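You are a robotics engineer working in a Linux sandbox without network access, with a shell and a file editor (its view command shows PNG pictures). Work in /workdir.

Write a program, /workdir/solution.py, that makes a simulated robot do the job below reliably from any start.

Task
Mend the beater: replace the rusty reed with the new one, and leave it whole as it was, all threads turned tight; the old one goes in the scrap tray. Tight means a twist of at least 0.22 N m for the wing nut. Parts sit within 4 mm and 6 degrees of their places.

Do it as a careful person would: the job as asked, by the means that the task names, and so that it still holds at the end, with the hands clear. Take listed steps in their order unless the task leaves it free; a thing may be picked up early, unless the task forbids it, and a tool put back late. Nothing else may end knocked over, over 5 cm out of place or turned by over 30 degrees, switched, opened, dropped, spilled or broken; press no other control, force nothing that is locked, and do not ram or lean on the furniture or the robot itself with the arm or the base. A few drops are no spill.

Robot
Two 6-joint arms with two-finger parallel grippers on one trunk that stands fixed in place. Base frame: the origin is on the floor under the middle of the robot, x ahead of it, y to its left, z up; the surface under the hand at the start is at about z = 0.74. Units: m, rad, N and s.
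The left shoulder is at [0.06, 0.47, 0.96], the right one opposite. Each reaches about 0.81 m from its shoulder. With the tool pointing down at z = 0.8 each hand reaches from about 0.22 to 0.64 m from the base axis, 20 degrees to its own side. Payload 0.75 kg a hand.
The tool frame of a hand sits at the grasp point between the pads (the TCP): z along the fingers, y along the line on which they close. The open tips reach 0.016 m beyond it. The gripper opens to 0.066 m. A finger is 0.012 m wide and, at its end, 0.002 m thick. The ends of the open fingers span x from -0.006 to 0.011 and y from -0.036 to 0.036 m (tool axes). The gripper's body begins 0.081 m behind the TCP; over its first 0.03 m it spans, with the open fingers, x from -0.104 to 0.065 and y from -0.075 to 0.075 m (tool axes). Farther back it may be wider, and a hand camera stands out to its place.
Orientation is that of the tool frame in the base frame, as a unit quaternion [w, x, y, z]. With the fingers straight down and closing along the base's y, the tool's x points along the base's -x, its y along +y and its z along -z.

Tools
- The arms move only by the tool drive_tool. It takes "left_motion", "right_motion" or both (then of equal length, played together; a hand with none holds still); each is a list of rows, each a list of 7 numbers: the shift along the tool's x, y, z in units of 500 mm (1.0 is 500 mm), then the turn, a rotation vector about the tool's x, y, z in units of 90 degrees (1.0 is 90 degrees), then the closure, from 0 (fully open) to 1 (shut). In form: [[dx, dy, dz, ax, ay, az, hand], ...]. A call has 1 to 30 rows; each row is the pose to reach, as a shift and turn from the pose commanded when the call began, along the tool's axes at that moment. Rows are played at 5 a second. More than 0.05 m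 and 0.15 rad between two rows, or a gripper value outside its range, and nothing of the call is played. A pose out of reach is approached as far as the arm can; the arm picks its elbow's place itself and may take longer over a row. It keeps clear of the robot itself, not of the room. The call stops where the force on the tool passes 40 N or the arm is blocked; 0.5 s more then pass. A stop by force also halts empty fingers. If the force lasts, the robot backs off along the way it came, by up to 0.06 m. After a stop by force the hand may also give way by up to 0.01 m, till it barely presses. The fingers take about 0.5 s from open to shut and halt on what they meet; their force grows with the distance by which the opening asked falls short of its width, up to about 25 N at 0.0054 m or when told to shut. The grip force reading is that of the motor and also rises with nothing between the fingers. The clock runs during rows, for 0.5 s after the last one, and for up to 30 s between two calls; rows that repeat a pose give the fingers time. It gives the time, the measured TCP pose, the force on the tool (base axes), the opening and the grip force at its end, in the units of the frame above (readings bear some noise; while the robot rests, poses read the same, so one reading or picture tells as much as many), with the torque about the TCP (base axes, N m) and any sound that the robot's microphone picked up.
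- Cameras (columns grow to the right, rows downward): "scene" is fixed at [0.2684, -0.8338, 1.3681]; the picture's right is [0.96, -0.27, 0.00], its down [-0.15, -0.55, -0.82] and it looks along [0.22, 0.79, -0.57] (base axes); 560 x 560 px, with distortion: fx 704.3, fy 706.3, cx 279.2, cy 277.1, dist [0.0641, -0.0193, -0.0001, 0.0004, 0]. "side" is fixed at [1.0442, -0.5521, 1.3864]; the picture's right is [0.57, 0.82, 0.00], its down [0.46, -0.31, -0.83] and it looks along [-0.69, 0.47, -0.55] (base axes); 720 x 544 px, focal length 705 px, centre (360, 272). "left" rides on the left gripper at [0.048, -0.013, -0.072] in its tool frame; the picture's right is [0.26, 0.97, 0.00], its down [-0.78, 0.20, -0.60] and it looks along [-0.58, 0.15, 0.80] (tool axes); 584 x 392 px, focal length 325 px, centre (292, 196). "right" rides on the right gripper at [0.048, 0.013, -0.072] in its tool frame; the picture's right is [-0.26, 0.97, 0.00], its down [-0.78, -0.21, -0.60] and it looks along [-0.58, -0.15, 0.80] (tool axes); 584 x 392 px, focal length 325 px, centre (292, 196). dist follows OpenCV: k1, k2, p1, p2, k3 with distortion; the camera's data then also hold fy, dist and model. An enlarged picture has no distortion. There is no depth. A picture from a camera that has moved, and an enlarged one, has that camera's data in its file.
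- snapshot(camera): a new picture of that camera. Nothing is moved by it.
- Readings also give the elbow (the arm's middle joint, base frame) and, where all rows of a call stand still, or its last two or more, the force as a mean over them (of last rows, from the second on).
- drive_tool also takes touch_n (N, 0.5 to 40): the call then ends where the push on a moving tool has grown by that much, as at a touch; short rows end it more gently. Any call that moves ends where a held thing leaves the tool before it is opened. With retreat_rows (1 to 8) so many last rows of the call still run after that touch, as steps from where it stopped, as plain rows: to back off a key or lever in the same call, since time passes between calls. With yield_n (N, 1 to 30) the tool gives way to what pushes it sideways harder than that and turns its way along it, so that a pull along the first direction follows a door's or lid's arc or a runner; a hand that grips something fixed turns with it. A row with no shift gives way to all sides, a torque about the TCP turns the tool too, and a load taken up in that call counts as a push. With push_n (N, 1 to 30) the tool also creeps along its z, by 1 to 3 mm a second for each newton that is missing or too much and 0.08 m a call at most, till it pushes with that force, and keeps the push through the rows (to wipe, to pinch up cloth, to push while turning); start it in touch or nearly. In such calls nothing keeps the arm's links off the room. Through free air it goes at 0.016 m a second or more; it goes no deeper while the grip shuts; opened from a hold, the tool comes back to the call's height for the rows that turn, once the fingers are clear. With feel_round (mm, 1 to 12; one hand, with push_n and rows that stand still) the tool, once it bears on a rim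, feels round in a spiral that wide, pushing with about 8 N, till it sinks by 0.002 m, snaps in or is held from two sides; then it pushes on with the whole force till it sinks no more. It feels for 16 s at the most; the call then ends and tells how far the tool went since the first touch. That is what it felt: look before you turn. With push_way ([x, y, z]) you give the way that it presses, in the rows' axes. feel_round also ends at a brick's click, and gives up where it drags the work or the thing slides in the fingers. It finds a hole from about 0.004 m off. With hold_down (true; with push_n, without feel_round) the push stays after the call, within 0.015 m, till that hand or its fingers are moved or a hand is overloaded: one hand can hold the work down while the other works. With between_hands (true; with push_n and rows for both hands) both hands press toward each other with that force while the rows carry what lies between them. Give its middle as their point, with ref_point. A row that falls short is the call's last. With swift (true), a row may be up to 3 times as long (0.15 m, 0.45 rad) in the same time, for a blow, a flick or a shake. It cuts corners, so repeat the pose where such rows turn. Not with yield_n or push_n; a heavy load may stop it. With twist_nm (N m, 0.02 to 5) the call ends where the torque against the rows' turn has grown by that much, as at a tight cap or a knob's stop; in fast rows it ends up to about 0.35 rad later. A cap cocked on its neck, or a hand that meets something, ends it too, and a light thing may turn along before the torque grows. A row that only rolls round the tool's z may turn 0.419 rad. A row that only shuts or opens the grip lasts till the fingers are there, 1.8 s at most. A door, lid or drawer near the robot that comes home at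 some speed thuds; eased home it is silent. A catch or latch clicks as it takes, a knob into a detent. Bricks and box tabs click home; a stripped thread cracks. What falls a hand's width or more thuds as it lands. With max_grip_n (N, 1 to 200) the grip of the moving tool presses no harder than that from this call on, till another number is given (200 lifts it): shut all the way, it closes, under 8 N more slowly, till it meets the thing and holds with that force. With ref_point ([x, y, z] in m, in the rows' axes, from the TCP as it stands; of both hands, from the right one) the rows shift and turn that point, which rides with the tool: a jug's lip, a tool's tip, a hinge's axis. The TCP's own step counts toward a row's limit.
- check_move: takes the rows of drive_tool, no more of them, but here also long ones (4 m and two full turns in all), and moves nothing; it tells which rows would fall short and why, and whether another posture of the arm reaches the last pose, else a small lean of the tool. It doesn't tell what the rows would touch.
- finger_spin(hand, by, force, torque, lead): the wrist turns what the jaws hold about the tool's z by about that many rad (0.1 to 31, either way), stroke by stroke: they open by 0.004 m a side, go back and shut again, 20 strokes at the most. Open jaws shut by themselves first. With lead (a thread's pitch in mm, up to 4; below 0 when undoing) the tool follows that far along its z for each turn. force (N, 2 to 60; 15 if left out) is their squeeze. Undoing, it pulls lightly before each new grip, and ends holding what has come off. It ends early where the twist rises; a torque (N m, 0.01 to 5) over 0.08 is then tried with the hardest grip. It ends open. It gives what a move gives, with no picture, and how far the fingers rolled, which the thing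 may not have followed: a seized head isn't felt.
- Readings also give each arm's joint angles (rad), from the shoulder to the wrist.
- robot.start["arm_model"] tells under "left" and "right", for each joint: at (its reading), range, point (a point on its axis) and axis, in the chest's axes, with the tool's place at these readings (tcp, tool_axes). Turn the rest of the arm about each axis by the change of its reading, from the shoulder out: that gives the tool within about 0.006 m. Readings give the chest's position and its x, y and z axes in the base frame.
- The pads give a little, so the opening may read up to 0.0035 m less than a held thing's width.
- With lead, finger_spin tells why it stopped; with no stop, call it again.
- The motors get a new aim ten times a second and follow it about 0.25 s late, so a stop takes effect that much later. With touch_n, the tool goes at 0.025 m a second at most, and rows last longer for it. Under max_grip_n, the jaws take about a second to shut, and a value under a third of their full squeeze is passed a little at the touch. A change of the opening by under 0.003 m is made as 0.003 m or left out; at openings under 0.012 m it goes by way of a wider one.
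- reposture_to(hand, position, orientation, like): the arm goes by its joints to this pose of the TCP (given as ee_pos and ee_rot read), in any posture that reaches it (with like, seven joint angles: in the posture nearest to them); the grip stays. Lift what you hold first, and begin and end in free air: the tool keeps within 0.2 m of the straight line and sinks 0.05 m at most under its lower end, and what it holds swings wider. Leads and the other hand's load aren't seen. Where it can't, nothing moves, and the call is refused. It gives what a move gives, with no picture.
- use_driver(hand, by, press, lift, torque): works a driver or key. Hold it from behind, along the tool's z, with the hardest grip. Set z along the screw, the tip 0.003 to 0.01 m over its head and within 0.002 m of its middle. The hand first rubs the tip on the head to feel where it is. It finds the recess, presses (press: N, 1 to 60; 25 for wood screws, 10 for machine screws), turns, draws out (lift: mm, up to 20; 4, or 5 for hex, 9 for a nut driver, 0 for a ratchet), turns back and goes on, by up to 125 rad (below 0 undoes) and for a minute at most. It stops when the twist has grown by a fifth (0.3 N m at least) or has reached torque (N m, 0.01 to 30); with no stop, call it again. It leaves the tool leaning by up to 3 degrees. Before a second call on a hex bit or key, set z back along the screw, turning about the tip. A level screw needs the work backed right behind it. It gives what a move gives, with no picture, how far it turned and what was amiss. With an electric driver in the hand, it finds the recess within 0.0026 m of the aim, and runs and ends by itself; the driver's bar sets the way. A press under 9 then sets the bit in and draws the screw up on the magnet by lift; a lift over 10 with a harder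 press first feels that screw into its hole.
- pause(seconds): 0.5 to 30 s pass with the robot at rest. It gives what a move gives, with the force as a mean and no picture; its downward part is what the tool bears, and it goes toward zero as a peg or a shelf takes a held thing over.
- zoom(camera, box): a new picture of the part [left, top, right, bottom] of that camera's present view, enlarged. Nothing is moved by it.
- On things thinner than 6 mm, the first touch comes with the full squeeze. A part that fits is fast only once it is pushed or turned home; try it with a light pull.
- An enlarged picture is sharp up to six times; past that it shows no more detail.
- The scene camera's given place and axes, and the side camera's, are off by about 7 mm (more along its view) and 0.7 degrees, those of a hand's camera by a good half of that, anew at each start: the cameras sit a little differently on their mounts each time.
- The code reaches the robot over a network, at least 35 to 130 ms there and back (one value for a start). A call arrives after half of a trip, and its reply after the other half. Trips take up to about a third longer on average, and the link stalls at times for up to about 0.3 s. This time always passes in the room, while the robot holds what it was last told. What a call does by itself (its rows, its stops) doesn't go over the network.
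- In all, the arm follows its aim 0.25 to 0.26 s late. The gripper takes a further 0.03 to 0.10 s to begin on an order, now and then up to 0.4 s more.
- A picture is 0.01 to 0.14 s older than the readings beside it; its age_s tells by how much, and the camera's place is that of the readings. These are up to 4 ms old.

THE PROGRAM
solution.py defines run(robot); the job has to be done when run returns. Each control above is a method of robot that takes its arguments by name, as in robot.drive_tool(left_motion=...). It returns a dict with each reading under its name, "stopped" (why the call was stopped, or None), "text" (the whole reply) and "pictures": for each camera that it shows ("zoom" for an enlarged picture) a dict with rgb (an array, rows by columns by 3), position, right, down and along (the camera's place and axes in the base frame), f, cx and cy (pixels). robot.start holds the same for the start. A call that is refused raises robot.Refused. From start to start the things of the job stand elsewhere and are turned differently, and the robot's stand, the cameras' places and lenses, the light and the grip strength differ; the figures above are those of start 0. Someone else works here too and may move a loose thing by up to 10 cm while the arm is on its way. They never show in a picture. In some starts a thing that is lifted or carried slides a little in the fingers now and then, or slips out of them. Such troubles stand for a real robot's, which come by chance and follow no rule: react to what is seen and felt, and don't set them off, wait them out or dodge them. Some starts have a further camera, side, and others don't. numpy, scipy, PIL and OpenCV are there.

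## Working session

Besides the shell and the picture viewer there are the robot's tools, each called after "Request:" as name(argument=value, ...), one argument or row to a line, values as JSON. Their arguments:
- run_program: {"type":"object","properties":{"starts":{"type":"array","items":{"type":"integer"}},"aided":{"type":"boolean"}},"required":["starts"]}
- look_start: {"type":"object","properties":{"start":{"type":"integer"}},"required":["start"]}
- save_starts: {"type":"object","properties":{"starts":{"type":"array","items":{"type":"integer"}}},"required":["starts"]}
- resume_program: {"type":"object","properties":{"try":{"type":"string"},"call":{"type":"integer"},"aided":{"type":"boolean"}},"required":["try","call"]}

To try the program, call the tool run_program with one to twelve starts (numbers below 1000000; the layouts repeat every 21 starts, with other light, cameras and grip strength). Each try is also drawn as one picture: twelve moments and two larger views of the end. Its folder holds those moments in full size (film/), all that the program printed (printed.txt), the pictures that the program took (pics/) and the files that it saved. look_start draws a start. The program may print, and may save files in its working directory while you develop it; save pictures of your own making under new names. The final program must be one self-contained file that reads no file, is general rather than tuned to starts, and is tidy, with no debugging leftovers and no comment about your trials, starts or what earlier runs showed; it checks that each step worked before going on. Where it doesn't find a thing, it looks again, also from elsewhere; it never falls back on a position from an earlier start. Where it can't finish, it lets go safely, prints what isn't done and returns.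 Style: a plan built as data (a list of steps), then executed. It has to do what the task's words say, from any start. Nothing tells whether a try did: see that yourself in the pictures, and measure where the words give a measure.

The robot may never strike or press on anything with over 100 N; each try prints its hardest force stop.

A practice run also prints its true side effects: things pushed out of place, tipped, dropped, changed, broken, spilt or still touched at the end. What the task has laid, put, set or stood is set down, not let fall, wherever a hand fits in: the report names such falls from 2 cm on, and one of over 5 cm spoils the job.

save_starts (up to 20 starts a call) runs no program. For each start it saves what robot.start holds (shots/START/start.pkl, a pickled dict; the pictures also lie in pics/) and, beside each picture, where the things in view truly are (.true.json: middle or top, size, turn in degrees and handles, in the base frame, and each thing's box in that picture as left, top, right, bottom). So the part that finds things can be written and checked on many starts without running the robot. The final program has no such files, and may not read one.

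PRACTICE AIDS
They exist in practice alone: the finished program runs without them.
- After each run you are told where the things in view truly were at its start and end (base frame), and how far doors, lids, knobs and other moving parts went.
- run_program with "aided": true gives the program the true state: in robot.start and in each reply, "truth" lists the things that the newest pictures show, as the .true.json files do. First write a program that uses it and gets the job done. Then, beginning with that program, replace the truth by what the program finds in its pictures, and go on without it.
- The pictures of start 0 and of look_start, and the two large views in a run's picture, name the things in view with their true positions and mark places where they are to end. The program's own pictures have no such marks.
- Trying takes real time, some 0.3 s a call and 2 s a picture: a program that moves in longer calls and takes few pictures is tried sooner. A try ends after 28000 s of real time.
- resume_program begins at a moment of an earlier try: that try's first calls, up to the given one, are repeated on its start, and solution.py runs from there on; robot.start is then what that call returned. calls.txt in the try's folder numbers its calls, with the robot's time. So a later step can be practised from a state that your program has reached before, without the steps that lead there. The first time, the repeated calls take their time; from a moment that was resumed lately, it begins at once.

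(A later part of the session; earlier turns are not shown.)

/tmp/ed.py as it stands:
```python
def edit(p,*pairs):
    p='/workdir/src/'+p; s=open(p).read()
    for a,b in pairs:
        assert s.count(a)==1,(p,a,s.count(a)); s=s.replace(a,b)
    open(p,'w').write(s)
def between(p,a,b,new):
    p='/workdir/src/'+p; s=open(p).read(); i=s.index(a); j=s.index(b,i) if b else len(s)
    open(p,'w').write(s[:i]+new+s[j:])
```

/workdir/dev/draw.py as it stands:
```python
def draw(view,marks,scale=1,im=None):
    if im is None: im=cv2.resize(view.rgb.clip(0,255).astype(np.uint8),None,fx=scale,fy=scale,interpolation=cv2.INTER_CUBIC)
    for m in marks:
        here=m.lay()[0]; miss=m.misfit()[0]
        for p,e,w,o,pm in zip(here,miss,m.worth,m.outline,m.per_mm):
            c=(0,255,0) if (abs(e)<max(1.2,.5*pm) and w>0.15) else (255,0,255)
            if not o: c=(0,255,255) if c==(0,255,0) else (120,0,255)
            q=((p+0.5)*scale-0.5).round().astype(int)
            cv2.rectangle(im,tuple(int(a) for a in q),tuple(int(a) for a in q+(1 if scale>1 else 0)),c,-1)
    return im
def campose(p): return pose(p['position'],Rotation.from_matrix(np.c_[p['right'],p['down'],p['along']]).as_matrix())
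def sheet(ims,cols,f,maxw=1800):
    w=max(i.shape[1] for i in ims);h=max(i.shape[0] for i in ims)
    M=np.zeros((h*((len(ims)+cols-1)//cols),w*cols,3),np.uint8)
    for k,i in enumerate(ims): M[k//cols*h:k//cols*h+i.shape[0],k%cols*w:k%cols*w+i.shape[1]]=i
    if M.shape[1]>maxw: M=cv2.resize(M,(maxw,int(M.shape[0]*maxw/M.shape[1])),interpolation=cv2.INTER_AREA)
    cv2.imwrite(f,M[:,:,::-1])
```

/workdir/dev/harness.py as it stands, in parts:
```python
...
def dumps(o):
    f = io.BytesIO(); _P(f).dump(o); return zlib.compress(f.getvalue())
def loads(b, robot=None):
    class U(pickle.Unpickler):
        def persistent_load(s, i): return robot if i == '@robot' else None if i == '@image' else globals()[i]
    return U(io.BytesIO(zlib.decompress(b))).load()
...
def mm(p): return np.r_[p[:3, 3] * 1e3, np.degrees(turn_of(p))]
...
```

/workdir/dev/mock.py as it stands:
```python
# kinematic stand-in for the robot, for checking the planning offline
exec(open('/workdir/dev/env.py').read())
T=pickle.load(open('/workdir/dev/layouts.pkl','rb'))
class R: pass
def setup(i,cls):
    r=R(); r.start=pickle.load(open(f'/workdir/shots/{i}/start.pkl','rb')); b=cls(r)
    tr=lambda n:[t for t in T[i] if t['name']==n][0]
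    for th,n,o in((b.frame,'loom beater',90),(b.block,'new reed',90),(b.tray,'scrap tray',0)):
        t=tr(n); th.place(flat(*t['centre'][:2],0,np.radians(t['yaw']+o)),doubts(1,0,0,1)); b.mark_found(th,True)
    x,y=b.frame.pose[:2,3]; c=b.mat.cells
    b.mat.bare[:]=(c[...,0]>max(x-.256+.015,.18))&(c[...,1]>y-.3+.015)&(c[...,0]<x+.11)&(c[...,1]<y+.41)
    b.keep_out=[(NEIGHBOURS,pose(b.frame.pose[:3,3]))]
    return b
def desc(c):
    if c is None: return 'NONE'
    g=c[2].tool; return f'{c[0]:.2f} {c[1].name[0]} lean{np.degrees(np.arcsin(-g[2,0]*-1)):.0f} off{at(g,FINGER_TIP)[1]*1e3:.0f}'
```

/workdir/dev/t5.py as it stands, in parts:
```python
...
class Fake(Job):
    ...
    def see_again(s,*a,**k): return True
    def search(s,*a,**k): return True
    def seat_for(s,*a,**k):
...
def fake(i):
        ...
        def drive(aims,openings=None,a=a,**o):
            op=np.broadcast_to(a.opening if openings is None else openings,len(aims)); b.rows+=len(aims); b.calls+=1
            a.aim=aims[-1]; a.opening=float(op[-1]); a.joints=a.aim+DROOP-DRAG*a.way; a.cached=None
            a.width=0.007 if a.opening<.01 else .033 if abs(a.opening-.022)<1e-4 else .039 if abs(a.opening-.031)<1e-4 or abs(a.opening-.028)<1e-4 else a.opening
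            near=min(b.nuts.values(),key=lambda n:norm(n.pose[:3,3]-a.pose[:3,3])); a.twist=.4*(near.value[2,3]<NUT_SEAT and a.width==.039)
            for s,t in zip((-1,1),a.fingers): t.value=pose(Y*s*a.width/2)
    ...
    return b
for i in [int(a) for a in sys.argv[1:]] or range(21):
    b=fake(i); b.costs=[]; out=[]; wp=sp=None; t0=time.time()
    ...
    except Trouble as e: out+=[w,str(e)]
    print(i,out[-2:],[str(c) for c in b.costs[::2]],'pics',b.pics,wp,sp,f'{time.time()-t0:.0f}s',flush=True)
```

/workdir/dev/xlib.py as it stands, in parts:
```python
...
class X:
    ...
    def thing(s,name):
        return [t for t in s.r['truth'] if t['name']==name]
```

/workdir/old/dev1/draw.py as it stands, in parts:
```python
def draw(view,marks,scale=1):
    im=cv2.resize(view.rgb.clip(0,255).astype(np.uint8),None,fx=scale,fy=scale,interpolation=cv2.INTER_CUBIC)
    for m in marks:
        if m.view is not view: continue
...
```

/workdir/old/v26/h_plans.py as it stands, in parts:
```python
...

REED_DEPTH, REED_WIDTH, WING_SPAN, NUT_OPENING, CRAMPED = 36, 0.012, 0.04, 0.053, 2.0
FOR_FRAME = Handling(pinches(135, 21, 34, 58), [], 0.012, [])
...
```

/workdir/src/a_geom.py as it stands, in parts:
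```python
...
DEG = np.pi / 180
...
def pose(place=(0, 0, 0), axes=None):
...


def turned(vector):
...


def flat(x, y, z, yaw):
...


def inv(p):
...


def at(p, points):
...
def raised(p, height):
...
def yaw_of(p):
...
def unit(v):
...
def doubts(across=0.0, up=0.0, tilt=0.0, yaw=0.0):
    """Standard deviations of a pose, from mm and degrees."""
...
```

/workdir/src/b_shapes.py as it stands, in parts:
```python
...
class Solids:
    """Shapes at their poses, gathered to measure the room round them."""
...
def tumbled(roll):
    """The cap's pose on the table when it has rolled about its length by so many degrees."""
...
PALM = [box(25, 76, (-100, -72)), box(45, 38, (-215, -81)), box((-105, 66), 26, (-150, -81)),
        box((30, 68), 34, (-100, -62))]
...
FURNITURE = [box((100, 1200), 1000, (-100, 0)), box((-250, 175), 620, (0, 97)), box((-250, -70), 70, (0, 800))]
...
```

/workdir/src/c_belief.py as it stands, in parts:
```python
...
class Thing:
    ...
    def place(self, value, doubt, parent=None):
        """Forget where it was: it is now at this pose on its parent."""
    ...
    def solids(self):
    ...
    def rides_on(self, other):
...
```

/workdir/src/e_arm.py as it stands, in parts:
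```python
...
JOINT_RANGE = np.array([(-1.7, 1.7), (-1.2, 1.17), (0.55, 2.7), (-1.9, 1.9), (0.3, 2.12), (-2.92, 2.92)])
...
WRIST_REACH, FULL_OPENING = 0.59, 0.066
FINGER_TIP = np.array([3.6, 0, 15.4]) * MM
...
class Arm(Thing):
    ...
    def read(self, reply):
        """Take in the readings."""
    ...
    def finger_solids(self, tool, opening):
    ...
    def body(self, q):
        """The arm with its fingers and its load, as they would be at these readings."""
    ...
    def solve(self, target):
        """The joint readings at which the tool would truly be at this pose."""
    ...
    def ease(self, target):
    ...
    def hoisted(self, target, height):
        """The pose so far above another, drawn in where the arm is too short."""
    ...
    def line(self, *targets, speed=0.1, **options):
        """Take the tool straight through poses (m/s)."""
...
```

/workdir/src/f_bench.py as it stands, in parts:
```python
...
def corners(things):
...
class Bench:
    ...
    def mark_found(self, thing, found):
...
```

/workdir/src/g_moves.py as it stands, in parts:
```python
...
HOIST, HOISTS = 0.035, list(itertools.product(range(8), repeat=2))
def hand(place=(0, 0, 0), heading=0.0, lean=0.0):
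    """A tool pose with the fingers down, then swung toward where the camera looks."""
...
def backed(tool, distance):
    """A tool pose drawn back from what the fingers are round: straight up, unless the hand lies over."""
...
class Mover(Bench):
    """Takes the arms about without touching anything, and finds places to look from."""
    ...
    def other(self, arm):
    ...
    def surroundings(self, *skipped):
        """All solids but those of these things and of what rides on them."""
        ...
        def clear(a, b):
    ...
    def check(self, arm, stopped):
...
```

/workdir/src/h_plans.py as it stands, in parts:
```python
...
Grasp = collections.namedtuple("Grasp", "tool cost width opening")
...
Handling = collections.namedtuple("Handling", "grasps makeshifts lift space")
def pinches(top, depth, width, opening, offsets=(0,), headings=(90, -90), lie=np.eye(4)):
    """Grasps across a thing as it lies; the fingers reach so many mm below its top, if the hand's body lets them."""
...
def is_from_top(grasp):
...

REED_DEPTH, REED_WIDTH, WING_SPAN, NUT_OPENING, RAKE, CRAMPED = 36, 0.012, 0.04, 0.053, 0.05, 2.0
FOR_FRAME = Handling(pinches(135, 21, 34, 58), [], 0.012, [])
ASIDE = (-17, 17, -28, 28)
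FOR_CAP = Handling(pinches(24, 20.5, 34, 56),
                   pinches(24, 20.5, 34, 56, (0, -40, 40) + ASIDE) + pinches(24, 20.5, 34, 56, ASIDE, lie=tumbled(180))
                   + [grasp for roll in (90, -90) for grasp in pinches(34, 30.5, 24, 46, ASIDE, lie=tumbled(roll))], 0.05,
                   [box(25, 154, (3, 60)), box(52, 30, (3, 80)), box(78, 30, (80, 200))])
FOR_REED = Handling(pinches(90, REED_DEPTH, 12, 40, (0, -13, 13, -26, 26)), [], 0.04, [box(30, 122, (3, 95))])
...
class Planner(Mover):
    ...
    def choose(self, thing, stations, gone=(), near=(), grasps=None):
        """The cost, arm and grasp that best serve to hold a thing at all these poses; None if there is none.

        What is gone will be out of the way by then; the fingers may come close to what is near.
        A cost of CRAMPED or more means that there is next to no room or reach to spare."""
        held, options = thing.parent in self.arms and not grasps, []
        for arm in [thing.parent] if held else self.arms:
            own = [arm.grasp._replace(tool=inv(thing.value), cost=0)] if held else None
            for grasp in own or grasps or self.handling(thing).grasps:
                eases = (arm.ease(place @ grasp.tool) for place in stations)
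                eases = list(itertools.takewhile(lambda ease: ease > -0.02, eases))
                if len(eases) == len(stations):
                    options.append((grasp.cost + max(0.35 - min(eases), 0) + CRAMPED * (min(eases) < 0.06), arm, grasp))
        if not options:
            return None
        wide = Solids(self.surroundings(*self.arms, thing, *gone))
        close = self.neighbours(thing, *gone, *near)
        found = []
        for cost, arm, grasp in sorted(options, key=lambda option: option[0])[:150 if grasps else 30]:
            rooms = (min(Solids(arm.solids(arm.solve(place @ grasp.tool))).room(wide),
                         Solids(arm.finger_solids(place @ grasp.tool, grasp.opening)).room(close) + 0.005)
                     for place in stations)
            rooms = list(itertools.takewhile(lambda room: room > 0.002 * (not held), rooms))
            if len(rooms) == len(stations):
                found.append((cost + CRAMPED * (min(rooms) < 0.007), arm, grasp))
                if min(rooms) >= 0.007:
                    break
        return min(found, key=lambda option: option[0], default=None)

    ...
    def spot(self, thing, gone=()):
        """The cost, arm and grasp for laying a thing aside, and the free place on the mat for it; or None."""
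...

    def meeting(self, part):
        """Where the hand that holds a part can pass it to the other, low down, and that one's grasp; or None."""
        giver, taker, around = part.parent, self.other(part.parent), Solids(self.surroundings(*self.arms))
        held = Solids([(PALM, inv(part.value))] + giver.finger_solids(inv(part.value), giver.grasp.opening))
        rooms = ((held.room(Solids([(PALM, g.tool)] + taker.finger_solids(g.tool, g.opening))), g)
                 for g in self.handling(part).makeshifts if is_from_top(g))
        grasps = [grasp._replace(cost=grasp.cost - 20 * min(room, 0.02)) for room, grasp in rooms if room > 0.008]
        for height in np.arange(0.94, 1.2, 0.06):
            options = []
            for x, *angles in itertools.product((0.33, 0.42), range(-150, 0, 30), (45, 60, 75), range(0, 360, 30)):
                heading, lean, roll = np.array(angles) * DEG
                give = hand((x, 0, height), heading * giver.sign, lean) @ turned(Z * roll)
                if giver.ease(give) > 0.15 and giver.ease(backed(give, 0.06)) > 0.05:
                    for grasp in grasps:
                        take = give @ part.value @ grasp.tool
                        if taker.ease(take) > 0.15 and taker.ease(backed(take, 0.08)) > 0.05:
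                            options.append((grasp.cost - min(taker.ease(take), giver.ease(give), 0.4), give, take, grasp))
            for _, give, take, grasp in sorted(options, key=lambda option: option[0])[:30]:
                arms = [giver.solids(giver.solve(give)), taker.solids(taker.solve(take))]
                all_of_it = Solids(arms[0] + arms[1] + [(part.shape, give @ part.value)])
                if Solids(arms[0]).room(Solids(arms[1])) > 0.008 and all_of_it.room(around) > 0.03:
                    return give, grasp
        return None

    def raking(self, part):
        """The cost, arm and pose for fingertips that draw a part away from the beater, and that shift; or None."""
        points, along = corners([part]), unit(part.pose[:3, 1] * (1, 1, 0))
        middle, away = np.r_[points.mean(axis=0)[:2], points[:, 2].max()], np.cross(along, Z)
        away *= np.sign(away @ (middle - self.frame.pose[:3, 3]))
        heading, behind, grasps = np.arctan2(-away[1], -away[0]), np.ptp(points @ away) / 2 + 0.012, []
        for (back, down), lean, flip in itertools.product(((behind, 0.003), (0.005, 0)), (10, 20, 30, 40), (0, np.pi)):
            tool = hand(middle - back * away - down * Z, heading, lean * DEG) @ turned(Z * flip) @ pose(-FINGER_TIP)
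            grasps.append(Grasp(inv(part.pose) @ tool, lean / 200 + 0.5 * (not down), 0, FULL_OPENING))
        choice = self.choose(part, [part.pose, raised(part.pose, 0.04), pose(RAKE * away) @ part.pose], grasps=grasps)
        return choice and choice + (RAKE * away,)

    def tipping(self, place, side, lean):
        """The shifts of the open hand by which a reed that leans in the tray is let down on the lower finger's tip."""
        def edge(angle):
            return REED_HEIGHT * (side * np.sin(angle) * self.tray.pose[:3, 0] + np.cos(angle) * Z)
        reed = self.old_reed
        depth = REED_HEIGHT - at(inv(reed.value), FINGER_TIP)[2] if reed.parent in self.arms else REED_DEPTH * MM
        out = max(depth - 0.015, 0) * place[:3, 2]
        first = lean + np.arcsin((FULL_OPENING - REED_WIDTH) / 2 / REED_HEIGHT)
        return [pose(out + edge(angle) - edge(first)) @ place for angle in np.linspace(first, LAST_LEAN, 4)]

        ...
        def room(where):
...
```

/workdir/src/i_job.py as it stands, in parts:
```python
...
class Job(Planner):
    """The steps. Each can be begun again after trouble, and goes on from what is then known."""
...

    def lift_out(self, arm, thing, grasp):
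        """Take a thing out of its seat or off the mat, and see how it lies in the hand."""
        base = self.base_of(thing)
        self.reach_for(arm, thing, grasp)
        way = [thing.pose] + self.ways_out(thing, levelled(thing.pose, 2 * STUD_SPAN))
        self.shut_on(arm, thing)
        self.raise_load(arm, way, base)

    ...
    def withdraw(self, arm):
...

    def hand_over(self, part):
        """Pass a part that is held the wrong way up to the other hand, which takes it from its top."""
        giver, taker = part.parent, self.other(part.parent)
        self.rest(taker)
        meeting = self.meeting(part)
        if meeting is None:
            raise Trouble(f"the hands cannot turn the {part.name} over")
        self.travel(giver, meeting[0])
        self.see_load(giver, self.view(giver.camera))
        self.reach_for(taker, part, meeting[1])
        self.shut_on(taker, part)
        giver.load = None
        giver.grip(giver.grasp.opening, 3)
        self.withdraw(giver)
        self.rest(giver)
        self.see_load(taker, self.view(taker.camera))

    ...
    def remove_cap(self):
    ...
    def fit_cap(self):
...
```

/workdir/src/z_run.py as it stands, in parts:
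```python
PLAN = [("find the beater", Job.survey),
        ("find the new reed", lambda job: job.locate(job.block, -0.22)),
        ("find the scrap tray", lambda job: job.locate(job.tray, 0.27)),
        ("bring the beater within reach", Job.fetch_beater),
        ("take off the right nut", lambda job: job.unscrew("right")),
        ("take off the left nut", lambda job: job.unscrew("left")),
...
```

```bash
cd /workdir; cat > dev/t8.py <<'E'
# cap recovery on the kinematic stand-in
src=open('/workdir/dev/t5.py').read().split('for i in [int')[0].replace("0.007 if a.opening<.01 else","0.007 if a.opening<.01 else .0235 if abs(a.opening-.012)<1e-4 else")
exec(src)
log=[]
def wrap(name):
    f=getattr(Job,name)
    def g(s,*a,**k):
        log.append(name[:4]+(':'+desc((0,a[0],a[2]))[5:].replace(' ','') if name=='lift_out' else '')); return f(s,*a,**k)
    setattr(Fake,name,g)
for n in('rake','hand_over','lift_out','lay'): wrap(n)
def find(s,thing,near,*a): thing.value=pose(np.r_[near[:2,3]-thing.pose[:2,3],0])@thing.value; thing.value=raised(thing.value,-(corners([thing])[:,2].min()-.74))
Fake.find=find
i=int(sys.argv[1]); b=fake(i)
for w,step in PLAN[:6]: step(b)
import copy
for a in b.arms: del a.drive
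del b.link.call, b.mat.add
robot=b.link.robot; b.link.robot=None; S=dumps(b); print('frame',mm(b.frame.pose))
for dx,dz,roll,yaw in [(-.1,0,180,5),(-.1,0,90,-5),(-.1,0,-90,0),(-.064,0,0,0),(-.064,0,180,0),(-.036,.016,0,0),(-.056,.003,-35,0),(-.056,.003,145,0),(-.13,0,180,25),(.09,0,180,0),(.064,0,0,0),(-.15,0,90,0)]:
    c=fake(i); d=loads(S)
    for t,u in zip(c.belief.things,d.belief.things):
        t.value,t.found=u.value,u.found; t.parent=u.parent and c.belief.things[d.belief.things.index(u.parent)]
    for a,u in zip(c.arms,d.arms): a.joints,a.aim,a.cached=u.joints,u.aim,None
    c.mat.bare=d.mat.bare; c.home=d.home
    c.cap.place(inv(c.table.pose)@c.frame.pose@flat(dx,0,dz,yaw*DEG)@tumbled(roll),doubts(1),c.table); log.clear(); t0=time.time()
    try:
        c.remove_cap(); log.append('|'); c.fit_cap(); r='ok'
    except Trouble as e: r=str(e)
    print(dx,dz,roll,yaw,*log,r,f'{time.time()-t0:.0f}s',flush=True)
E
export OMP_NUM_THREADS=1 OPENBLAS_NUM_THREADS=1; (timeout 560 python dev/t8.py 7 > /tmp/o7 2>&1 &  timeout 560 python dev/t8.py 16 > /tmp/o16 2>&1; wait); cat /tmp/o7 /tmp/o16
```

```text
frame [460.01   0.01 740.     0.     0.    -0.01]
-0.1 0 180 5 lift:llean12off17 hand lay | lift:rlean-30off0 ok 3s
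-0.1 0 90 -5 lift:rlean-0off-17 hand lay | lift:rlean-24off0 ok 2s
-0.1 0 -90 0 lift:llean0off17 hand the hands cannot turn the cap over 1s
-0.064 0 0 0 rake lift:llean-18off0 lay | lift:llean-24off0 ok 4s
-0.064 0 180 0 rake lift:llean12off17 hand lay | lift:rlean-30off0 ok 5s
-0.036 0.016 0 0 rake lift:llean-18off0 lay | lift:llean-24off0 ok 10s
-0.056 0.003 -35 0 | lift:rlean-18off0 the right arm finds no free way 0s
-0.056 0.003 145 0 lift:rlean6off-17 hand the right arm finds no free way 3s
-0.13 0 180 25 lift:llean6off17 hand lay | lift:rlean-30off0 ok 3s
0.09 0 180 0 rake no hand can get at the cap 1s
0.064 0 0 0 rake no hand can get at the cap 1s
-0.15 0 90 0 lift:llean-0off17 hand lay | lift:rlean-24off0 ok 2s
frame [459.97  -0.01 740.     0.     0.     0.  ]
-0.1 0 180 5 lift:llean12off17 hand lay | lift:rlean-24off0 ok 4s
-0.1 0 90 -5 lift:rlean-0off-17 hand lay | lift:rlean-30off0 ok 5s
-0.1 0 -90 0 lift:llean0off17 hand the hands cannot turn the cap over 2s
-0.064 0 0 0 rake lift:rlean-12off0 lay | lift:llean-24off0 ok 4s
-0.064 0 180 0 rake lift:llean12off17 hand lay | lift:rlean-24off0 ok 6s
-0.036 0.016 0 0 rake lift:rlean-18off0 lay | lift:llean-24off0 ok 6s
-0.056 0.003 -35 0 | lift:rlean-18off0 ok 0s
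-0.056 0.003 145 0 lift:llean6off17 hand lay | lift:rlean-24off0 ok 4s
-0.13 0 180 25 lift:llean6off17 hand lay | lift:rlean-24off0 ok 4s
0.09 0 180 0 rake no hand can get at the cap 2s
0.064 0 0 0 rake no hand can get at the cap 2s
-0.15 0 90 0 lift:llean-0off17 hand lay | lift:llean-24off0 ok 3s
```

```bash
cd /workdir; python - <<'E'
exec(open('/tmp/ed.py').read())
edit('h_plans.py',('(45, 60, 75), range(0, 360, 30)','range(15, 76, 15), range(0, 360, 30)'),('giver.ease(backed(give, 0.06)) > 0.05','giver.ease(give @ pose(-0.06 * Z)) > 0.05'))
edit('i_job.py',('''        self.withdraw(giver)
''','''        self.check(giver, giver.line(giver.pose @ pose(-0.06 * Z), speed=0.05))
'''))
s=open('dev/t8.py').read()
s=s.replace("def find(s,thing,near,*a): thing.value=","def find(s,thing,near,*a):\n  if thing is not s.cap: return Job.find(s,thing,near,*a)\n  thing.value=")
s=s.replace("except Trouble as e: r=str(e)","except Trouble as e: r=str(e)+' '+'>'.join(f.name for f in traceback.extract_tb(e.__traceback__)[1:])")
open('dev/t8.py','w').write(s)
E
export OMP_NUM_THREADS=1 OPENBLAS_NUM_THREADS=1; (for i in 7 3; do timeout 280 python dev/t8.py $i; done > /tmp/o7 2>&1 &  for i in 16 12; do timeout 280 python dev/t8.py $i; done > /tmp/o16 2>&1; wait); cat /tmp/o7 /tmp/o16 | grep -v ' ok '
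```

```text
frame [352.42  26.23 740.     0.    -0.    -0.1 ]
-0.1 0 -90 0 rake rake rake rake rake no hand can get at the cap remove_cap>take>g>rake 4s
-0.056 0.003 -35 0 rake rake rake rake rake rake rake no hand can get at the cap remove_cap>take>g>rake 11s
-0.056 0.003 145 0 rake rake rake rake rake rake rake no hand can get at the cap remove_cap>take>g>rake 5s
0.09 0 180 0 lift:llean18off17 hand the right arm finds no free way remove_cap>take>g>hand_over>reach_for>travel 2s
-0.15 0 90 0 rake rake rake rake no hand can get at the cap remove_cap>take>g>rake 4s
frame [362.99  41.27 740.     0.    -0.    -0.07]
-0.15 0 90 0 rake rake rake rake no hand can get at the cap remove_cap>take>g>rake 3s
frame [363.01 -51.35 740.    -0.    -0.     0.05]
-0.1 0 -90 0 lift:rlean0off-17 hand the hands cannot turn the cap over remove_cap>take>g>hand_over 2s
-0.15 0 90 0 rake rake rake rake no hand can get at the cap remove_cap>take>g>rake 4s
frame [352.77  41.05 740.     0.    -0.    -0.05]
-0.1 0 -90 0 rake rake rake rake rake no hand can get at the cap remove_cap>take>g>rake 4s
-0.056 0.003 -35 0 rake rake rake rake rake rake rake no hand can get at the cap remove_cap>take>g>rake 10s
-0.15 0 90 0 rake rake rake rake no hand can get at the cap remove_cap>take>g>rake 4s
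```

```bash
cd /workdir; python - <<'E'
exec(open('/tmp/ed.py').read())
edit('h_plans.py',('''    def meeting(self, part):
        """Where the hand that holds a part can pass it to the other, low down, and that one's grasp; or None."""
        giver, taker, around = part.parent, self.other(part.parent), Solids(self.surroundings(*self.arms))
        held = Solids([(PALM, inv(part.value))] + giver.finger_solids(inv(part.value), giver.grasp.opening))
''','''    def meeting(self, part, giver, hold):
        """Where a hand with this hold on a part can pass it to the other, low down, and that one's grasp; or None."""
        taker, around = self.other(giver), Solids(self.surroundings(*self.arms, part))
        held = Solids([(PALM, hold.tool)] + giver.finger_solids(hold.tool, hold.opening))
'''),('range(15, 76, 15), range(0, 360, 30)','range(0, 76, 15), range(0, 360, 30)'),
('take = give @ part.value @ grasp.tool','take = give @ inv(hold.tool) @ grasp.tool'),
('give @ part.value)])','give @ inv(hold.tool))])'),
('''ASIDE = (-17, 17, -28, 28)
FOR_CAP = Handling(pinches(24, 20.5, 34, 56),
                   pinches(24, 20.5, 34, 56, (0, -40, 40) + ASIDE) + pinches(24, 20.5, 34, 56, ASIDE, lie=tumbled(180))
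                   + [grasp for roll in (90, -90) for grasp in pinches(34, 30.5, 24, 46, ASIDE, lie=tumbled(roll))], 0.05,
''','''ANY_LIE = [grasp._replace(cost=grasp.cost + 0.05 * gap)
           for roll, top, width in ((0, 24, 34), (90, 34, 24), (180, 24, 34), (270, 34, 24)) for gap in (3.5, 12)
           for grasp in pinches(top, top - gap, width, width + 22, (-17, 17, -30, 30) + (0,) * (not roll), lie=tumbled(roll))]
FOR_CAP = Handling(pinches(24, 20.5, 34, 56), ANY_LIE, 0.05,
'''.replace('gap','left')),
('[:150 if grasps else 30]','[:400 if grasps else 30]'),
('''            if len(rooms) == len(stations):
                found.append((cost + CRAMPED * (min(rooms) < 0.007), arm, grasp))
                if min(rooms) >= 0.007:
                    break
''','''            roomy = len(rooms) == len(stations) and min(rooms) >= 0.007
            if len(rooms) == len(stations) and (roomy or not found):
                if held or is_from_top(grasp) or self.meeting(thing, arm, grasp):
                    found.append((cost + CRAMPED * (not roomy), arm, grasp))
                    if roomy:
                        break
'''),('WING_SPAN, NUT_OPENING, RAKE, CRAMPED = 36, 0.012, 0.04, 0.053, 0.05, 2.0','WING_SPAN, NUT_OPENING, CRAMPED = 36, 0.012, 0.04, 0.053, 2.0'))
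between('h_plans.py','    def raking(self','    def tipping(self','''    def raking(self, part):
        """The cost, arm and pose for fingertips that draw a part away from the beater, and that shift; or None."""
        points, away = corners([part]), unit(np.cross(part.pose[:3, 1], Z))
        middle = np.r_[points.mean(axis=0)[:2], points[:, 2].max()]
        distance = away @ (middle - self.frame.pose[:3, 3])
        away, way = away * np.sign(distance), 0.1 - abs(distance)
        heading, behind, grasps = np.arctan2(-away[1], -away[0]), np.ptp(points @ away) / 2 + 0.012, []
        for (back, down), lean, flip in itertools.product(((behind, 0.003), (0.005, 0)), (10, 20, 30, 40), (0, np.pi)):
            tool = hand(middle - back * away - down * Z, heading, lean * DEG) @ turned(Z * flip) @ pose(-FINGER_TIP)
            grasps.append(Grasp(inv(part.pose) @ tool, lean / 200 + 0.5 * (not down), 0, FULL_OPENING))
        shift = (way + 0.005) * away
        choice = way > 0.01 and self.choose(part, [part.pose, pose(shift) @ part.pose], grasps=grasps)
        return choice + (shift,) if choice else None

''')
edit('h_plans.py',('if held or is_from_top(grasp) or self.meeting','if held or not grasp.width or is_from_top(grasp) or self.meeting'))
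edit('i_job.py',('self.meeting(part)','self.meeting(part, giver, giver.grasp._replace(tool=inv(part.value)))'))
s=open('dev/t8.py').read()
s=s.replace("thing.value=raised(thing.value,-(corners([thing])[:,2].min()-.74))","thing.value=flat(*at(thing.value,.012*Z)[:2],0,yaw_of(thing.value))@tumbled(ROLL0)").replace("    c=fake(i); d=loads(S)","    c=fake(i); d=loads(S); ROLL0=round(roll/90)*90")
s=s.replace("b.link.robot=None; S=dumps(b); print('frame',mm(b.frame.pose))","b.link.robot=None; S=dumps(b); print('frame',mm(b.frame.pose),'spot',mm(b.spot(b.cap)[3]))")
open('dev/t8.py','w').write(s)
E
export OMP_NUM_THREADS=1 OPENBLAS_NUM_THREADS=1; (for i in 7 3; do timeout 280 python dev/t8.py $i; done > /tmp/o7 2>&1 &  for i in 16 12; do timeout 280 python dev/t8.py $i; done > /tmp/o16 2>&1; wait); cat /tmp/o7; cat /tmp/o16 | grep -v ' ok '
```

```text
frame [352.42  26.23 740.     0.    -0.    -0.1 ] spot [350.    26.23 740.     0.     0.    -0.1 ]
-0.1 0 180 5 lift:rlean12off-17 hand lay | lift:llean-6off0 ok 6s
-0.1 0 90 -5 lift:llean-0off30 hand lay | lift:rlean-12off0 ok 8s
-0.1 0 -90 0 lift:llean0off-17 hand lay | lift:rlean-12off0 ok 4s
-0.064 0 0 0 | lift:llean-0off0 ok 0s
-0.064 0 180 0 lift:llean0off17 hand lay | lift:llean-0off0 ok 6s
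-0.036 0.016 0 0 | lift:llean-0off0 ok 0s
-0.056 0.003 -35 0 lift:llean0off17 hand lay | lift:llean-0off0 ok 9s
-0.056 0.003 145 0 lift:llean-0off17 hand lay | lift:llean-0off0 ok 4s
-0.13 0 180 25 lift:rlean0off-17 hand lay | lift:llean-0off0 ok 6s
0.09 0 180 0 lift:llean18off17 hand the right arm finds no free way remove_cap>take>g>hand_over>reach_for>travel 5s
0.064 0 0 0 | lift:llean-18off0 ok 0s
-0.15 0 90 0 rake no hand can get at the cap remove_cap>take>g>rake 1s
frame [362.99  41.27 740.     0.    -0.    -0.07] spot [365.    41.27 740.     0.     0.    -0.07]
-0.1 0 180 5 lift:llean0off-17 hand lay | lift:llean-12off0 ok 6s
-0.1 0 90 -5 lift:llean-0off-17 hand lay | lift:llean-24off0 ok 7s
-0.1 0 -90 0 lift:llean0off-17 hand lay | lift:llean-18off0 ok 3s
-0.064 0 0 0 | lift:llean-0off0 ok 0s
-0.064 0 180 0 lift:llean0off-17 hand lay | lift:llean-12off0 ok 6s
-0.036 0.016 0 0 | lift:llean-0off0 ok 0s
-0.056 0.003 -35 0 | lift:llean-0off0 ok 0s
-0.056 0.003 145 0 lift:llean0off-17 hand lay | lift:llean-12off0 ok 6s
-0.13 0 180 25 lift:rlean30off-30 hand lay | lift:llean-6off0 ok 10s
0.09 0 180 0 lift:llean18off17 hand lay | lift:llean-0off0 ok 6s
0.064 0 0 0 | lift:llean-18off0 ok 0s
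-0.15 0 90 0 lift:llean-0off-17 hand lay | lift:rlean-18off0 ok 6s
frame [363.01 -51.35 740.    -0.    -0.     0.05] spot [365.   -51.35 740.     0.     0.     0.05]
-0.1 0 -90 0 lift:rlean0off-17 hand the hands cannot turn the cap over remove_cap>take>g>hand_over 3s
frame [352.77  41.05 740.     0.    -0.    -0.05] spot [350.    41.05 740.     0.     0.    -0.05]
-0.15 0 90 0 rake no hand can get at the cap remove_cap>take>g>rake 1s
```

```bash
cd /workdir; python - <<'E'
exec(open('/tmp/ed.py').read())
edit('i_job.py',('giver.grasp._replace(tool=inv(part.value)))','giver.grasp)'))
s=open('dev/t5.py').read()
s=s.replace("def search(s,*a,**k): return True","def search(s,v,t,*a,**k): s.mark_found(t,True); return True")
open('dev/t5.py','w').write(s)
E
export OMP_NUM_THREADS=1 OPENBLAS_NUM_THREADS=1; (for i in 7 3; do timeout 280 python dev/t8.py $i; done > /tmp/o7 2>&1 &  for i in 16 12; do timeout 280 python dev/t8.py $i; done > /tmp/o16 2>&1; wait); cat /tmp/o7; cat /tmp/o16 | grep -v ' ok '
```

```text
frame [362.45  26.43 740.     0.    -0.    -0.07] spot [260.    26.43 740.     0.     0.    -0.07]
-0.1 0 180 5 lift:llean0off-17 hand the right arm finds no free way remove_cap>take>g>hand_over>reach_for>travel 10s
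-0.1 0 90 -5 lift:llean-0off-17 hand the right arm finds no free way remove_cap>take>g>hand_over>reach_for>travel 4s
-0.1 0 -90 0 lift:llean0off-17 hand the right arm finds no free way remove_cap>take>g>hand_over>reach_for>travel 5s
-0.064 0 0 0 rake lift:llean-0off0 lay | lift:llean-0off0 ok 9s
-0.064 0 180 0 rake lift:llean0off-17 hand the right arm finds no free way remove_cap>take>g>hand_over>reach_for>travel 15s
-0.036 0.016 0 0 rake lift:llean-0off0 lay | lift:llean-0off0 ok 9s
-0.056 0.003 -35 0 | lift:llean-0off0 ok 0s
-0.056 0.003 145 0 lift:llean0off-17 hand the right arm finds no free way remove_cap>take>g>hand_over>reach_for>travel 11s
-0.13 0 180 25 lift:rlean36off-17 hand lay | lift:llean-6off0 ok 19s
0.09 0 180 0 lift:llean18off17 hand lay | lift:llean-0off0 ok 12s
0.064 0 0 0 rake no hand can get at the cap remove_cap>take>g>rake 2s
-0.15 0 90 0 lift:llean-0off-17 hand the right arm finds no free way remove_cap>take>g>hand_over>reach_for>travel 4s
frame [363.    41.33 740.     0.    -0.    -0.03] spot [470.    81.33 740.     0.     0.    14.97]
-0.1 0 180 5 lift:llean0off-17 hand the right arm finds no free way remove_cap>take>g>hand_over>reach_for>travel 10s
-0.1 0 90 -5 lift:llean-0off-17 hand the right arm finds no free way remove_cap>take>g>hand_over>reach_for>travel 4s
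-0.1 0 -90 0 lift:llean0off-17 hand the right arm finds no free way remove_cap>take>g>hand_over>reach_for>travel 5s
-0.064 0 0 0 rake lift:llean18off0 lay | lift:llean-18off0 ok 7s
-0.064 0 180 0 rake lift:llean12off17 hand the right arm finds no free way remove_cap>take>g>hand_over>reach_for>travel 16s
-0.036 0.016 0 0 rake lift:llean18off0 lay | lift:llean-18off0 ok 6s
-0.056 0.003 -35 0 | lift:llean-0off0 the left arm finds no free way fit_cap>fit>travel 0s
-0.056 0.003 145 0 lift:llean0off-17 hand the right arm finds no free way remove_cap>take>g>hand_over>reach_for>travel 10s
-0.13 0 180 25 lift:rlean30off-30 hand lay | lift:llean-18off0 ok 19s
0.09 0 180 0 lift:llean18off17 hand lay the right arm finds no free way remove_cap>g>lay>travel 12s
0.064 0 0 0 rake lift:llean-18off0 lay | lift:llean-18off0 ok 5s
-0.15 0 90 0 lift:llean-0off-17 hand the right arm cannot go straight there remove_cap>take>g>hand_over>reach_for>line 4s
frame [363.2  -51.54 740.    -0.    -0.     0.04] spot [260.   -51.54 740.     0.     0.     0.04]
-0.1 0 180 5 lift:rlean0off-17 hand the left arm finds no free way remove_cap>take>g>hand_over>reach_for>travel 7s
-0.1 0 90 -5 lift:rlean-0off-17 hand the left arm finds no free way remove_cap>take>g>hand_over>reach_for>travel 3s
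-0.1 0 -90 0 lift:rlean0off-17 hand the left arm finds no free way remove_cap>take>g>hand_over>reach_for>travel 4s
-0.064 0 180 0 rake lift:rlean0off-17 hand the left arm finds no free way remove_cap>take>g>hand_over>reach_for>travel 11s
-0.056 0.003 145 0 lift:rlean0off-17 hand the left arm finds no free way remove_cap>take>g>hand_over>reach_for>travel 8s
frame [362.95  26.36 740.    -0.     0.   -20.09] spot [275.   126.36 740.     0.     0.    -5.09]
-0.1 0 180 5 lift:llean0off-17 hand the right arm finds no free way remove_cap>take>g>hand_over>reach_for>travel 10s
-0.1 0 90 -5 lift:llean-0off-17 hand the right arm finds no free way remove_cap>take>g>hand_over>reach_for>travel 3s
-0.1 0 -90 0 lift:llean0off-17 hand the left arm finds no free way remove_cap>take>g>hand_over>travel 4s
-0.064 0 180 0 rake lift:llean0off17 hand the right arm finds no free way remove_cap>take>g>hand_over>reach_for>travel 16s
-0.13 0 180 25 lift:llean0off-17 hand the right arm finds no free way remove_cap>take>g>hand_over>reach_for>travel 10s
0.064 0 0 0 rake no hand can get at the cap remove_cap>take>g>rake 3s
-0.15 0 90 0 lift:llean-0off-17 hand the right arm finds no free way remove_cap>take>g>hand_over>reach_for>travel 4s
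```

```bash
cd /workdir; cat > dev/t9.py <<'E'
s=open('/workdir/dev/t8.py').read()
s=s.replace("for dx,dz,roll,yaw in [","""
_route=Mover.route
def route(self,arm,target):
    r=_route(self,arm,target)
    if r is None:
        names=[t for t in self.belief.things if t.parent is self.table and t.found]+[self.other(arm)]
        obs=[Solids([so for th in self.belief.things if th.rides_on(ba) for so in th.solids()]) for ba in names]+[Solids([(FURNITURE,self.table.pose)])]+[Solids([k]) for k in self.keep_out]
        end=arm.solve(target); print(arm.name,'from',arm.joints,'to',end,mm(target),[t.name for t in names], 'other',mm(self.other(arm).pose))
        for k in np.linspace(0,1,6):
            q=arm.joints+(end-arm.joints)*k; body=Solids(arm.body(q)); print('  ',k,np.array([body.room(o) for o in obs])*1e3)
        for k in range(1,8,2):
            q=arm.solve(arm.hoisted(target,k*HOIST)); body=Solids(arm.body(np.clip(q,*JOINT_RANGE.T))); print('  h',k,q,np.array([body.room(o) for o in obs])*1e3)
    return r
Mover.route=route
for dx,dz,roll,yaw in eval(sys.argv[2]) or [""")
exec(s)
E
export OMP_NUM_THREADS=1 OPENBLAS_NUM_THREADS=1; python dev/t9.py 3 '[(-.1,0,180,5),(-.1,0,90,-5),(-.056,.003,-35,0),(.09,0,180,0)]' | cut -c1-250
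```

```text
frame [363.    41.33 740.     0.    -0.    -0.03] spot [470.    81.33 740.     0.     0.    14.97]
right from [ 0.3  -0.41  1.85  0.07  1.58 -0.57] to [0.46 0.84 1.1  1.5  1.9  0.75] [ 404.44  -90.71 1019.27  -14.95  -90.17  -55.67] ['beater', 'left nut', 'right nut', 'reed block', 'scrap tray', 'left'] other [ 330.      0.   1000.    135.    -77.
   0.0 [40. 40. 40. 40. 40. 40. 40. 40.]
   0.2 [40. 40. 40. 40. 40. 40. 40. 40.]
   0.4 [40. 40. 40. 40. 40. 40. 40. 40.]
   0.6000000000000001 [40.   40.   40.   40.   40.   19.95 40.   40.  ]
   0.8 [40.   40.   40.   40.   40.   24.06 40.   40.  ]
   1.0 [40. 40. 40. 40. 40. 40. 40. 40.]
  h 1 [0.46 0.79 1.07 1.53 1.91 0.83] [40.  40.  40.  40.  40.  25.7 40.  40. ]
  h 3 [0.46 0.73 0.95 1.59 1.91 1.03] [40.   40.   40.   40.   40.    2.05 40.   40.  ]
  h 5 [0.46 0.73 0.7  1.67 1.89 1.28] [40.   40.   40.   40.   40.   38.01 40.   40.  ]
  h 7 [0.46 0.63 0.65 1.72 1.87 1.44] [40. 40. 40. 40. 40. 40. 40. 40.]
-0.1 0 180 5 lift:llean0off-17 hand the right arm finds no free way remove_cap>take>g>hand_over>reach_for>travel 10s
right from [ 0.3  -0.41  1.85  0.07  1.58 -0.57] to [ 1.18  0.82  0.65 -0.67  2.17 -0.58] [ 328.64  -84.69 1008.22  105.27 -110.65   60.44] ['beater', 'left nut', 'right nut', 'reed block', 'scrap tray', 'left'] other [ 420.     -0.    940.     61.82
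   0.0 [40. 40. 40. 40. 40. 40. 40. 40.]
   0.2 [40. 40. 40. 40. 40. 40. 40. 40.]
   0.4 [40. 40. 40. 40. 40. 40. 40. 40.]
   0.6000000000000001 [40. 40. 40. 40. 40. 40. 40. 40.]
   0.8 [40.   40.   40.   40.   40.    1.21 40.   40.  ]
   1.0 [40.   40.   40.   40.   40.    2.81 40.   40.  ]
  h 1 [ 1.18  0.76  0.65 -0.7   2.22 -0.63] [40.   40.   40.   40.   40.    9.73 40.   40.  ]
  h 3 [ 1.18  0.63  0.65 -0.77  2.32 -0.75] [40. 40. 40. 40. 40. 40. 40. 40.]
  h 5 [ 1.18  0.49  0.65 -0.88  2.41 -0.9 ] [40. 40. 40. 40. 40. 40. 40. 40.]
  h 7 [ 1.18  0.32  0.65 -1.05  2.51 -1.11] [40. 40. 40. 40. 40. 40. 40. 40.]
-0.1 0 90 -5 lift:llean-0off-17 hand the right arm finds no free way remove_cap>take>g>hand_over>reach_for>travel 4s
left from [-1.28  0.61  1.66  0.81  0.87 -0.25] to [-0.96  0.66  1.05  0.    1.43  0.61] [363.    37.73 919.9  127.31 127.25   0.  ] ['beater', 'left nut', 'right nut', 'reed block', 'scrap tray', 'right'] other [ 300.   -380.   1100.    -72.98  156.
   0.0 [17.81 32.1  34.59 28.64 39.51 40.   16.44 40.  ]
   0.2 [-6.32 40.   40.   32.75 40.   40.   38.7  40.  ]
   0.4 [-8.03 40.   40.   35.46 40.   40.   40.   40.  ]
   0.6000000000000001 [-11.44  40.    40.    40.    40.    40.    40.    40.  ]
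   0.8 [-4.56 40.   40.   40.   40.   40.   40.   40.  ]
   1.0 [14. 40. 40. 40. 40. 40. 40. 40.]
  h 1 [-0.96  0.65  0.96  0.    1.54  0.61] [40. 40. 40. 40. 40. 40. 40. 40.]
  h 3 [-0.96  0.68  0.66  0.    1.8   0.61] [40. 40. 40. 40. 40. 40. 40. 40.]
  h 5 [-0.96  0.55  0.66  0.    1.94  0.61] [40. 40. 40. 40. 40. 40. 40. 40.]
  h 7 [-0.96  0.39  0.66  0.    2.09  0.61] [40. 40. 40. 40. 40. 40. 40. 40.]
-0.056 0.003 -35 0 | lift:llean-0off0 the left arm finds no free way fit_cap>fit>travel 0s
right from [0.57 0.74 1.4  1.62 1.46 2.  ] to [ 0.76  1.13  0.61  0.19  1.31 -1.12] [ 480.52  -23.37  790.35 -136.54  104.77   14.35] ['beater', 'left nut', 'right nut', 'reed block', 'scrap tray', 'left'] other [ 300.    380.   1100.     72.98  156.
   0.0 [35.25 40.   40.   40.   40.   40.   40.   40.  ]
   0.2 [-11.68  40.    40.    33.63  40.    40.    40.    40.  ]
   0.4 [ 3.   40.   40.   40.   40.   40.   16.28 40.  ]
   0.6000000000000001 [-11.39  40.    40.    40.    40.    40.    21.53  40.  ]
   0.8 [ 0.13 40.   40.   -1.93 40.   40.   39.4  40.  ]
   1.0 [20.27 40.   40.   13.82 40.   40.   30.   30.  ]
  h 1 [ 0.76  1.04  0.65  0.19  1.34 -1.11] [37.37 40.   40.   11.07 40.   40.   40.   40.  ]
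  h 3 [ 0.76  0.92  0.65  0.18  1.46 -1.09] [40. 40. 40. 35. 40. 40. 40. 40.]
  h 5 [ 0.76  0.8   0.65  0.18  1.58 -1.06] [40. 40. 40. 40. 40. 40. 40. 40.]
  h 7 [ 0.76  0.67  0.65  0.18  1.71 -1.04] [40. 40. 40. 40. 40. 40. 40. 40.]
0.09 0 180 0 lift:llean18off17 hand lay the right arm finds no free way remove_cap>g>lay>travel 12s
```

```bash
cd /workdir; ls; ls src dev old; wc -l src/*; cat build.py; cat /tmp/ed.py
```

```text
build.py
dev
mont.py
old
pics
runs
shots
solution.py
src
start0
summ.py
dev:
a4.py
calib1.py
calib2.py
carry.py
draw.py
e1.py
e2.py
e3.py
e4.py
e5.py
e6.py
e7.py
env.py
go.py
gr.py
harness.py
layouts.pkl
lg.py
mock.py
pic.py
reg.py
reg2.py
rel.py
replay.py
rw.py
seen.py
sh.py
shapefit.py
slips.py
t5.py
t6.py
t7.py
t8.py
t9.py
xlib.py

old:
dev1
src1
src2
v20
v21
v22
v26

src:
a_geom.py
b_shapes.py
c_belief.py
d_vision.py
e_arm.py
f_bench.py
g_moves.py
h_plans.py
i_job.py
z_run.py
    93 src/a_geom.py
   109 src/b_shapes.py
    95 src/c_belief.py
   289 src/d_vision.py
   278 src/e_arm.py
   203 src/f_bench.py
   190 src/g_moves.py
   252 src/h_plans.py
   586 src/i_job.py
    42 src/z_run.py
  2137 total
import sys,glob,base64,re,os
src=''.join(open(f).read() for f in sorted(glob.glob('/workdir/src/*.py')))
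if len(sys.argv)>1:
    src+=open('/workdir/dev/harness.py').read()+open('/workdir/dev/draw.py').read()
    if len(sys.argv)>2:
        src+='STATE=%r\n'%base64.b64encode(open(sys.argv[2],'rb').read()).decode()
        src+='N0=%s\n'%re.findall(r'_(\d+)\.pkl',sys.argv[2])[0]
    else: src+='STATE=None\nN0=0\n'
    src+='LAST=%s\n'%os.environ.get('LAST','99')
    src+=open('/workdir/dev/'+sys.argv[1]).read()
open('/workdir/solution.py','w').write(src); compile(src,'s','exec'); print(len(src.splitlines()),'lines')
def edit(p,*pairs):
    p='/workdir/src/'+p; s=open(p).read()
    for a,b in pairs:
        assert s.count(a)==1,(p,a,s.count(a)); s=s.replace(a,b)
    open(p,'w').write(s)
def between(p,a,b,new):
    p='/workdir/src/'+p; s=open(p).read(); i=s.index(a); j=s.index(b,i) if b else len(s)
    open(p,'w').write(s[:i]+new+s[j:])
```

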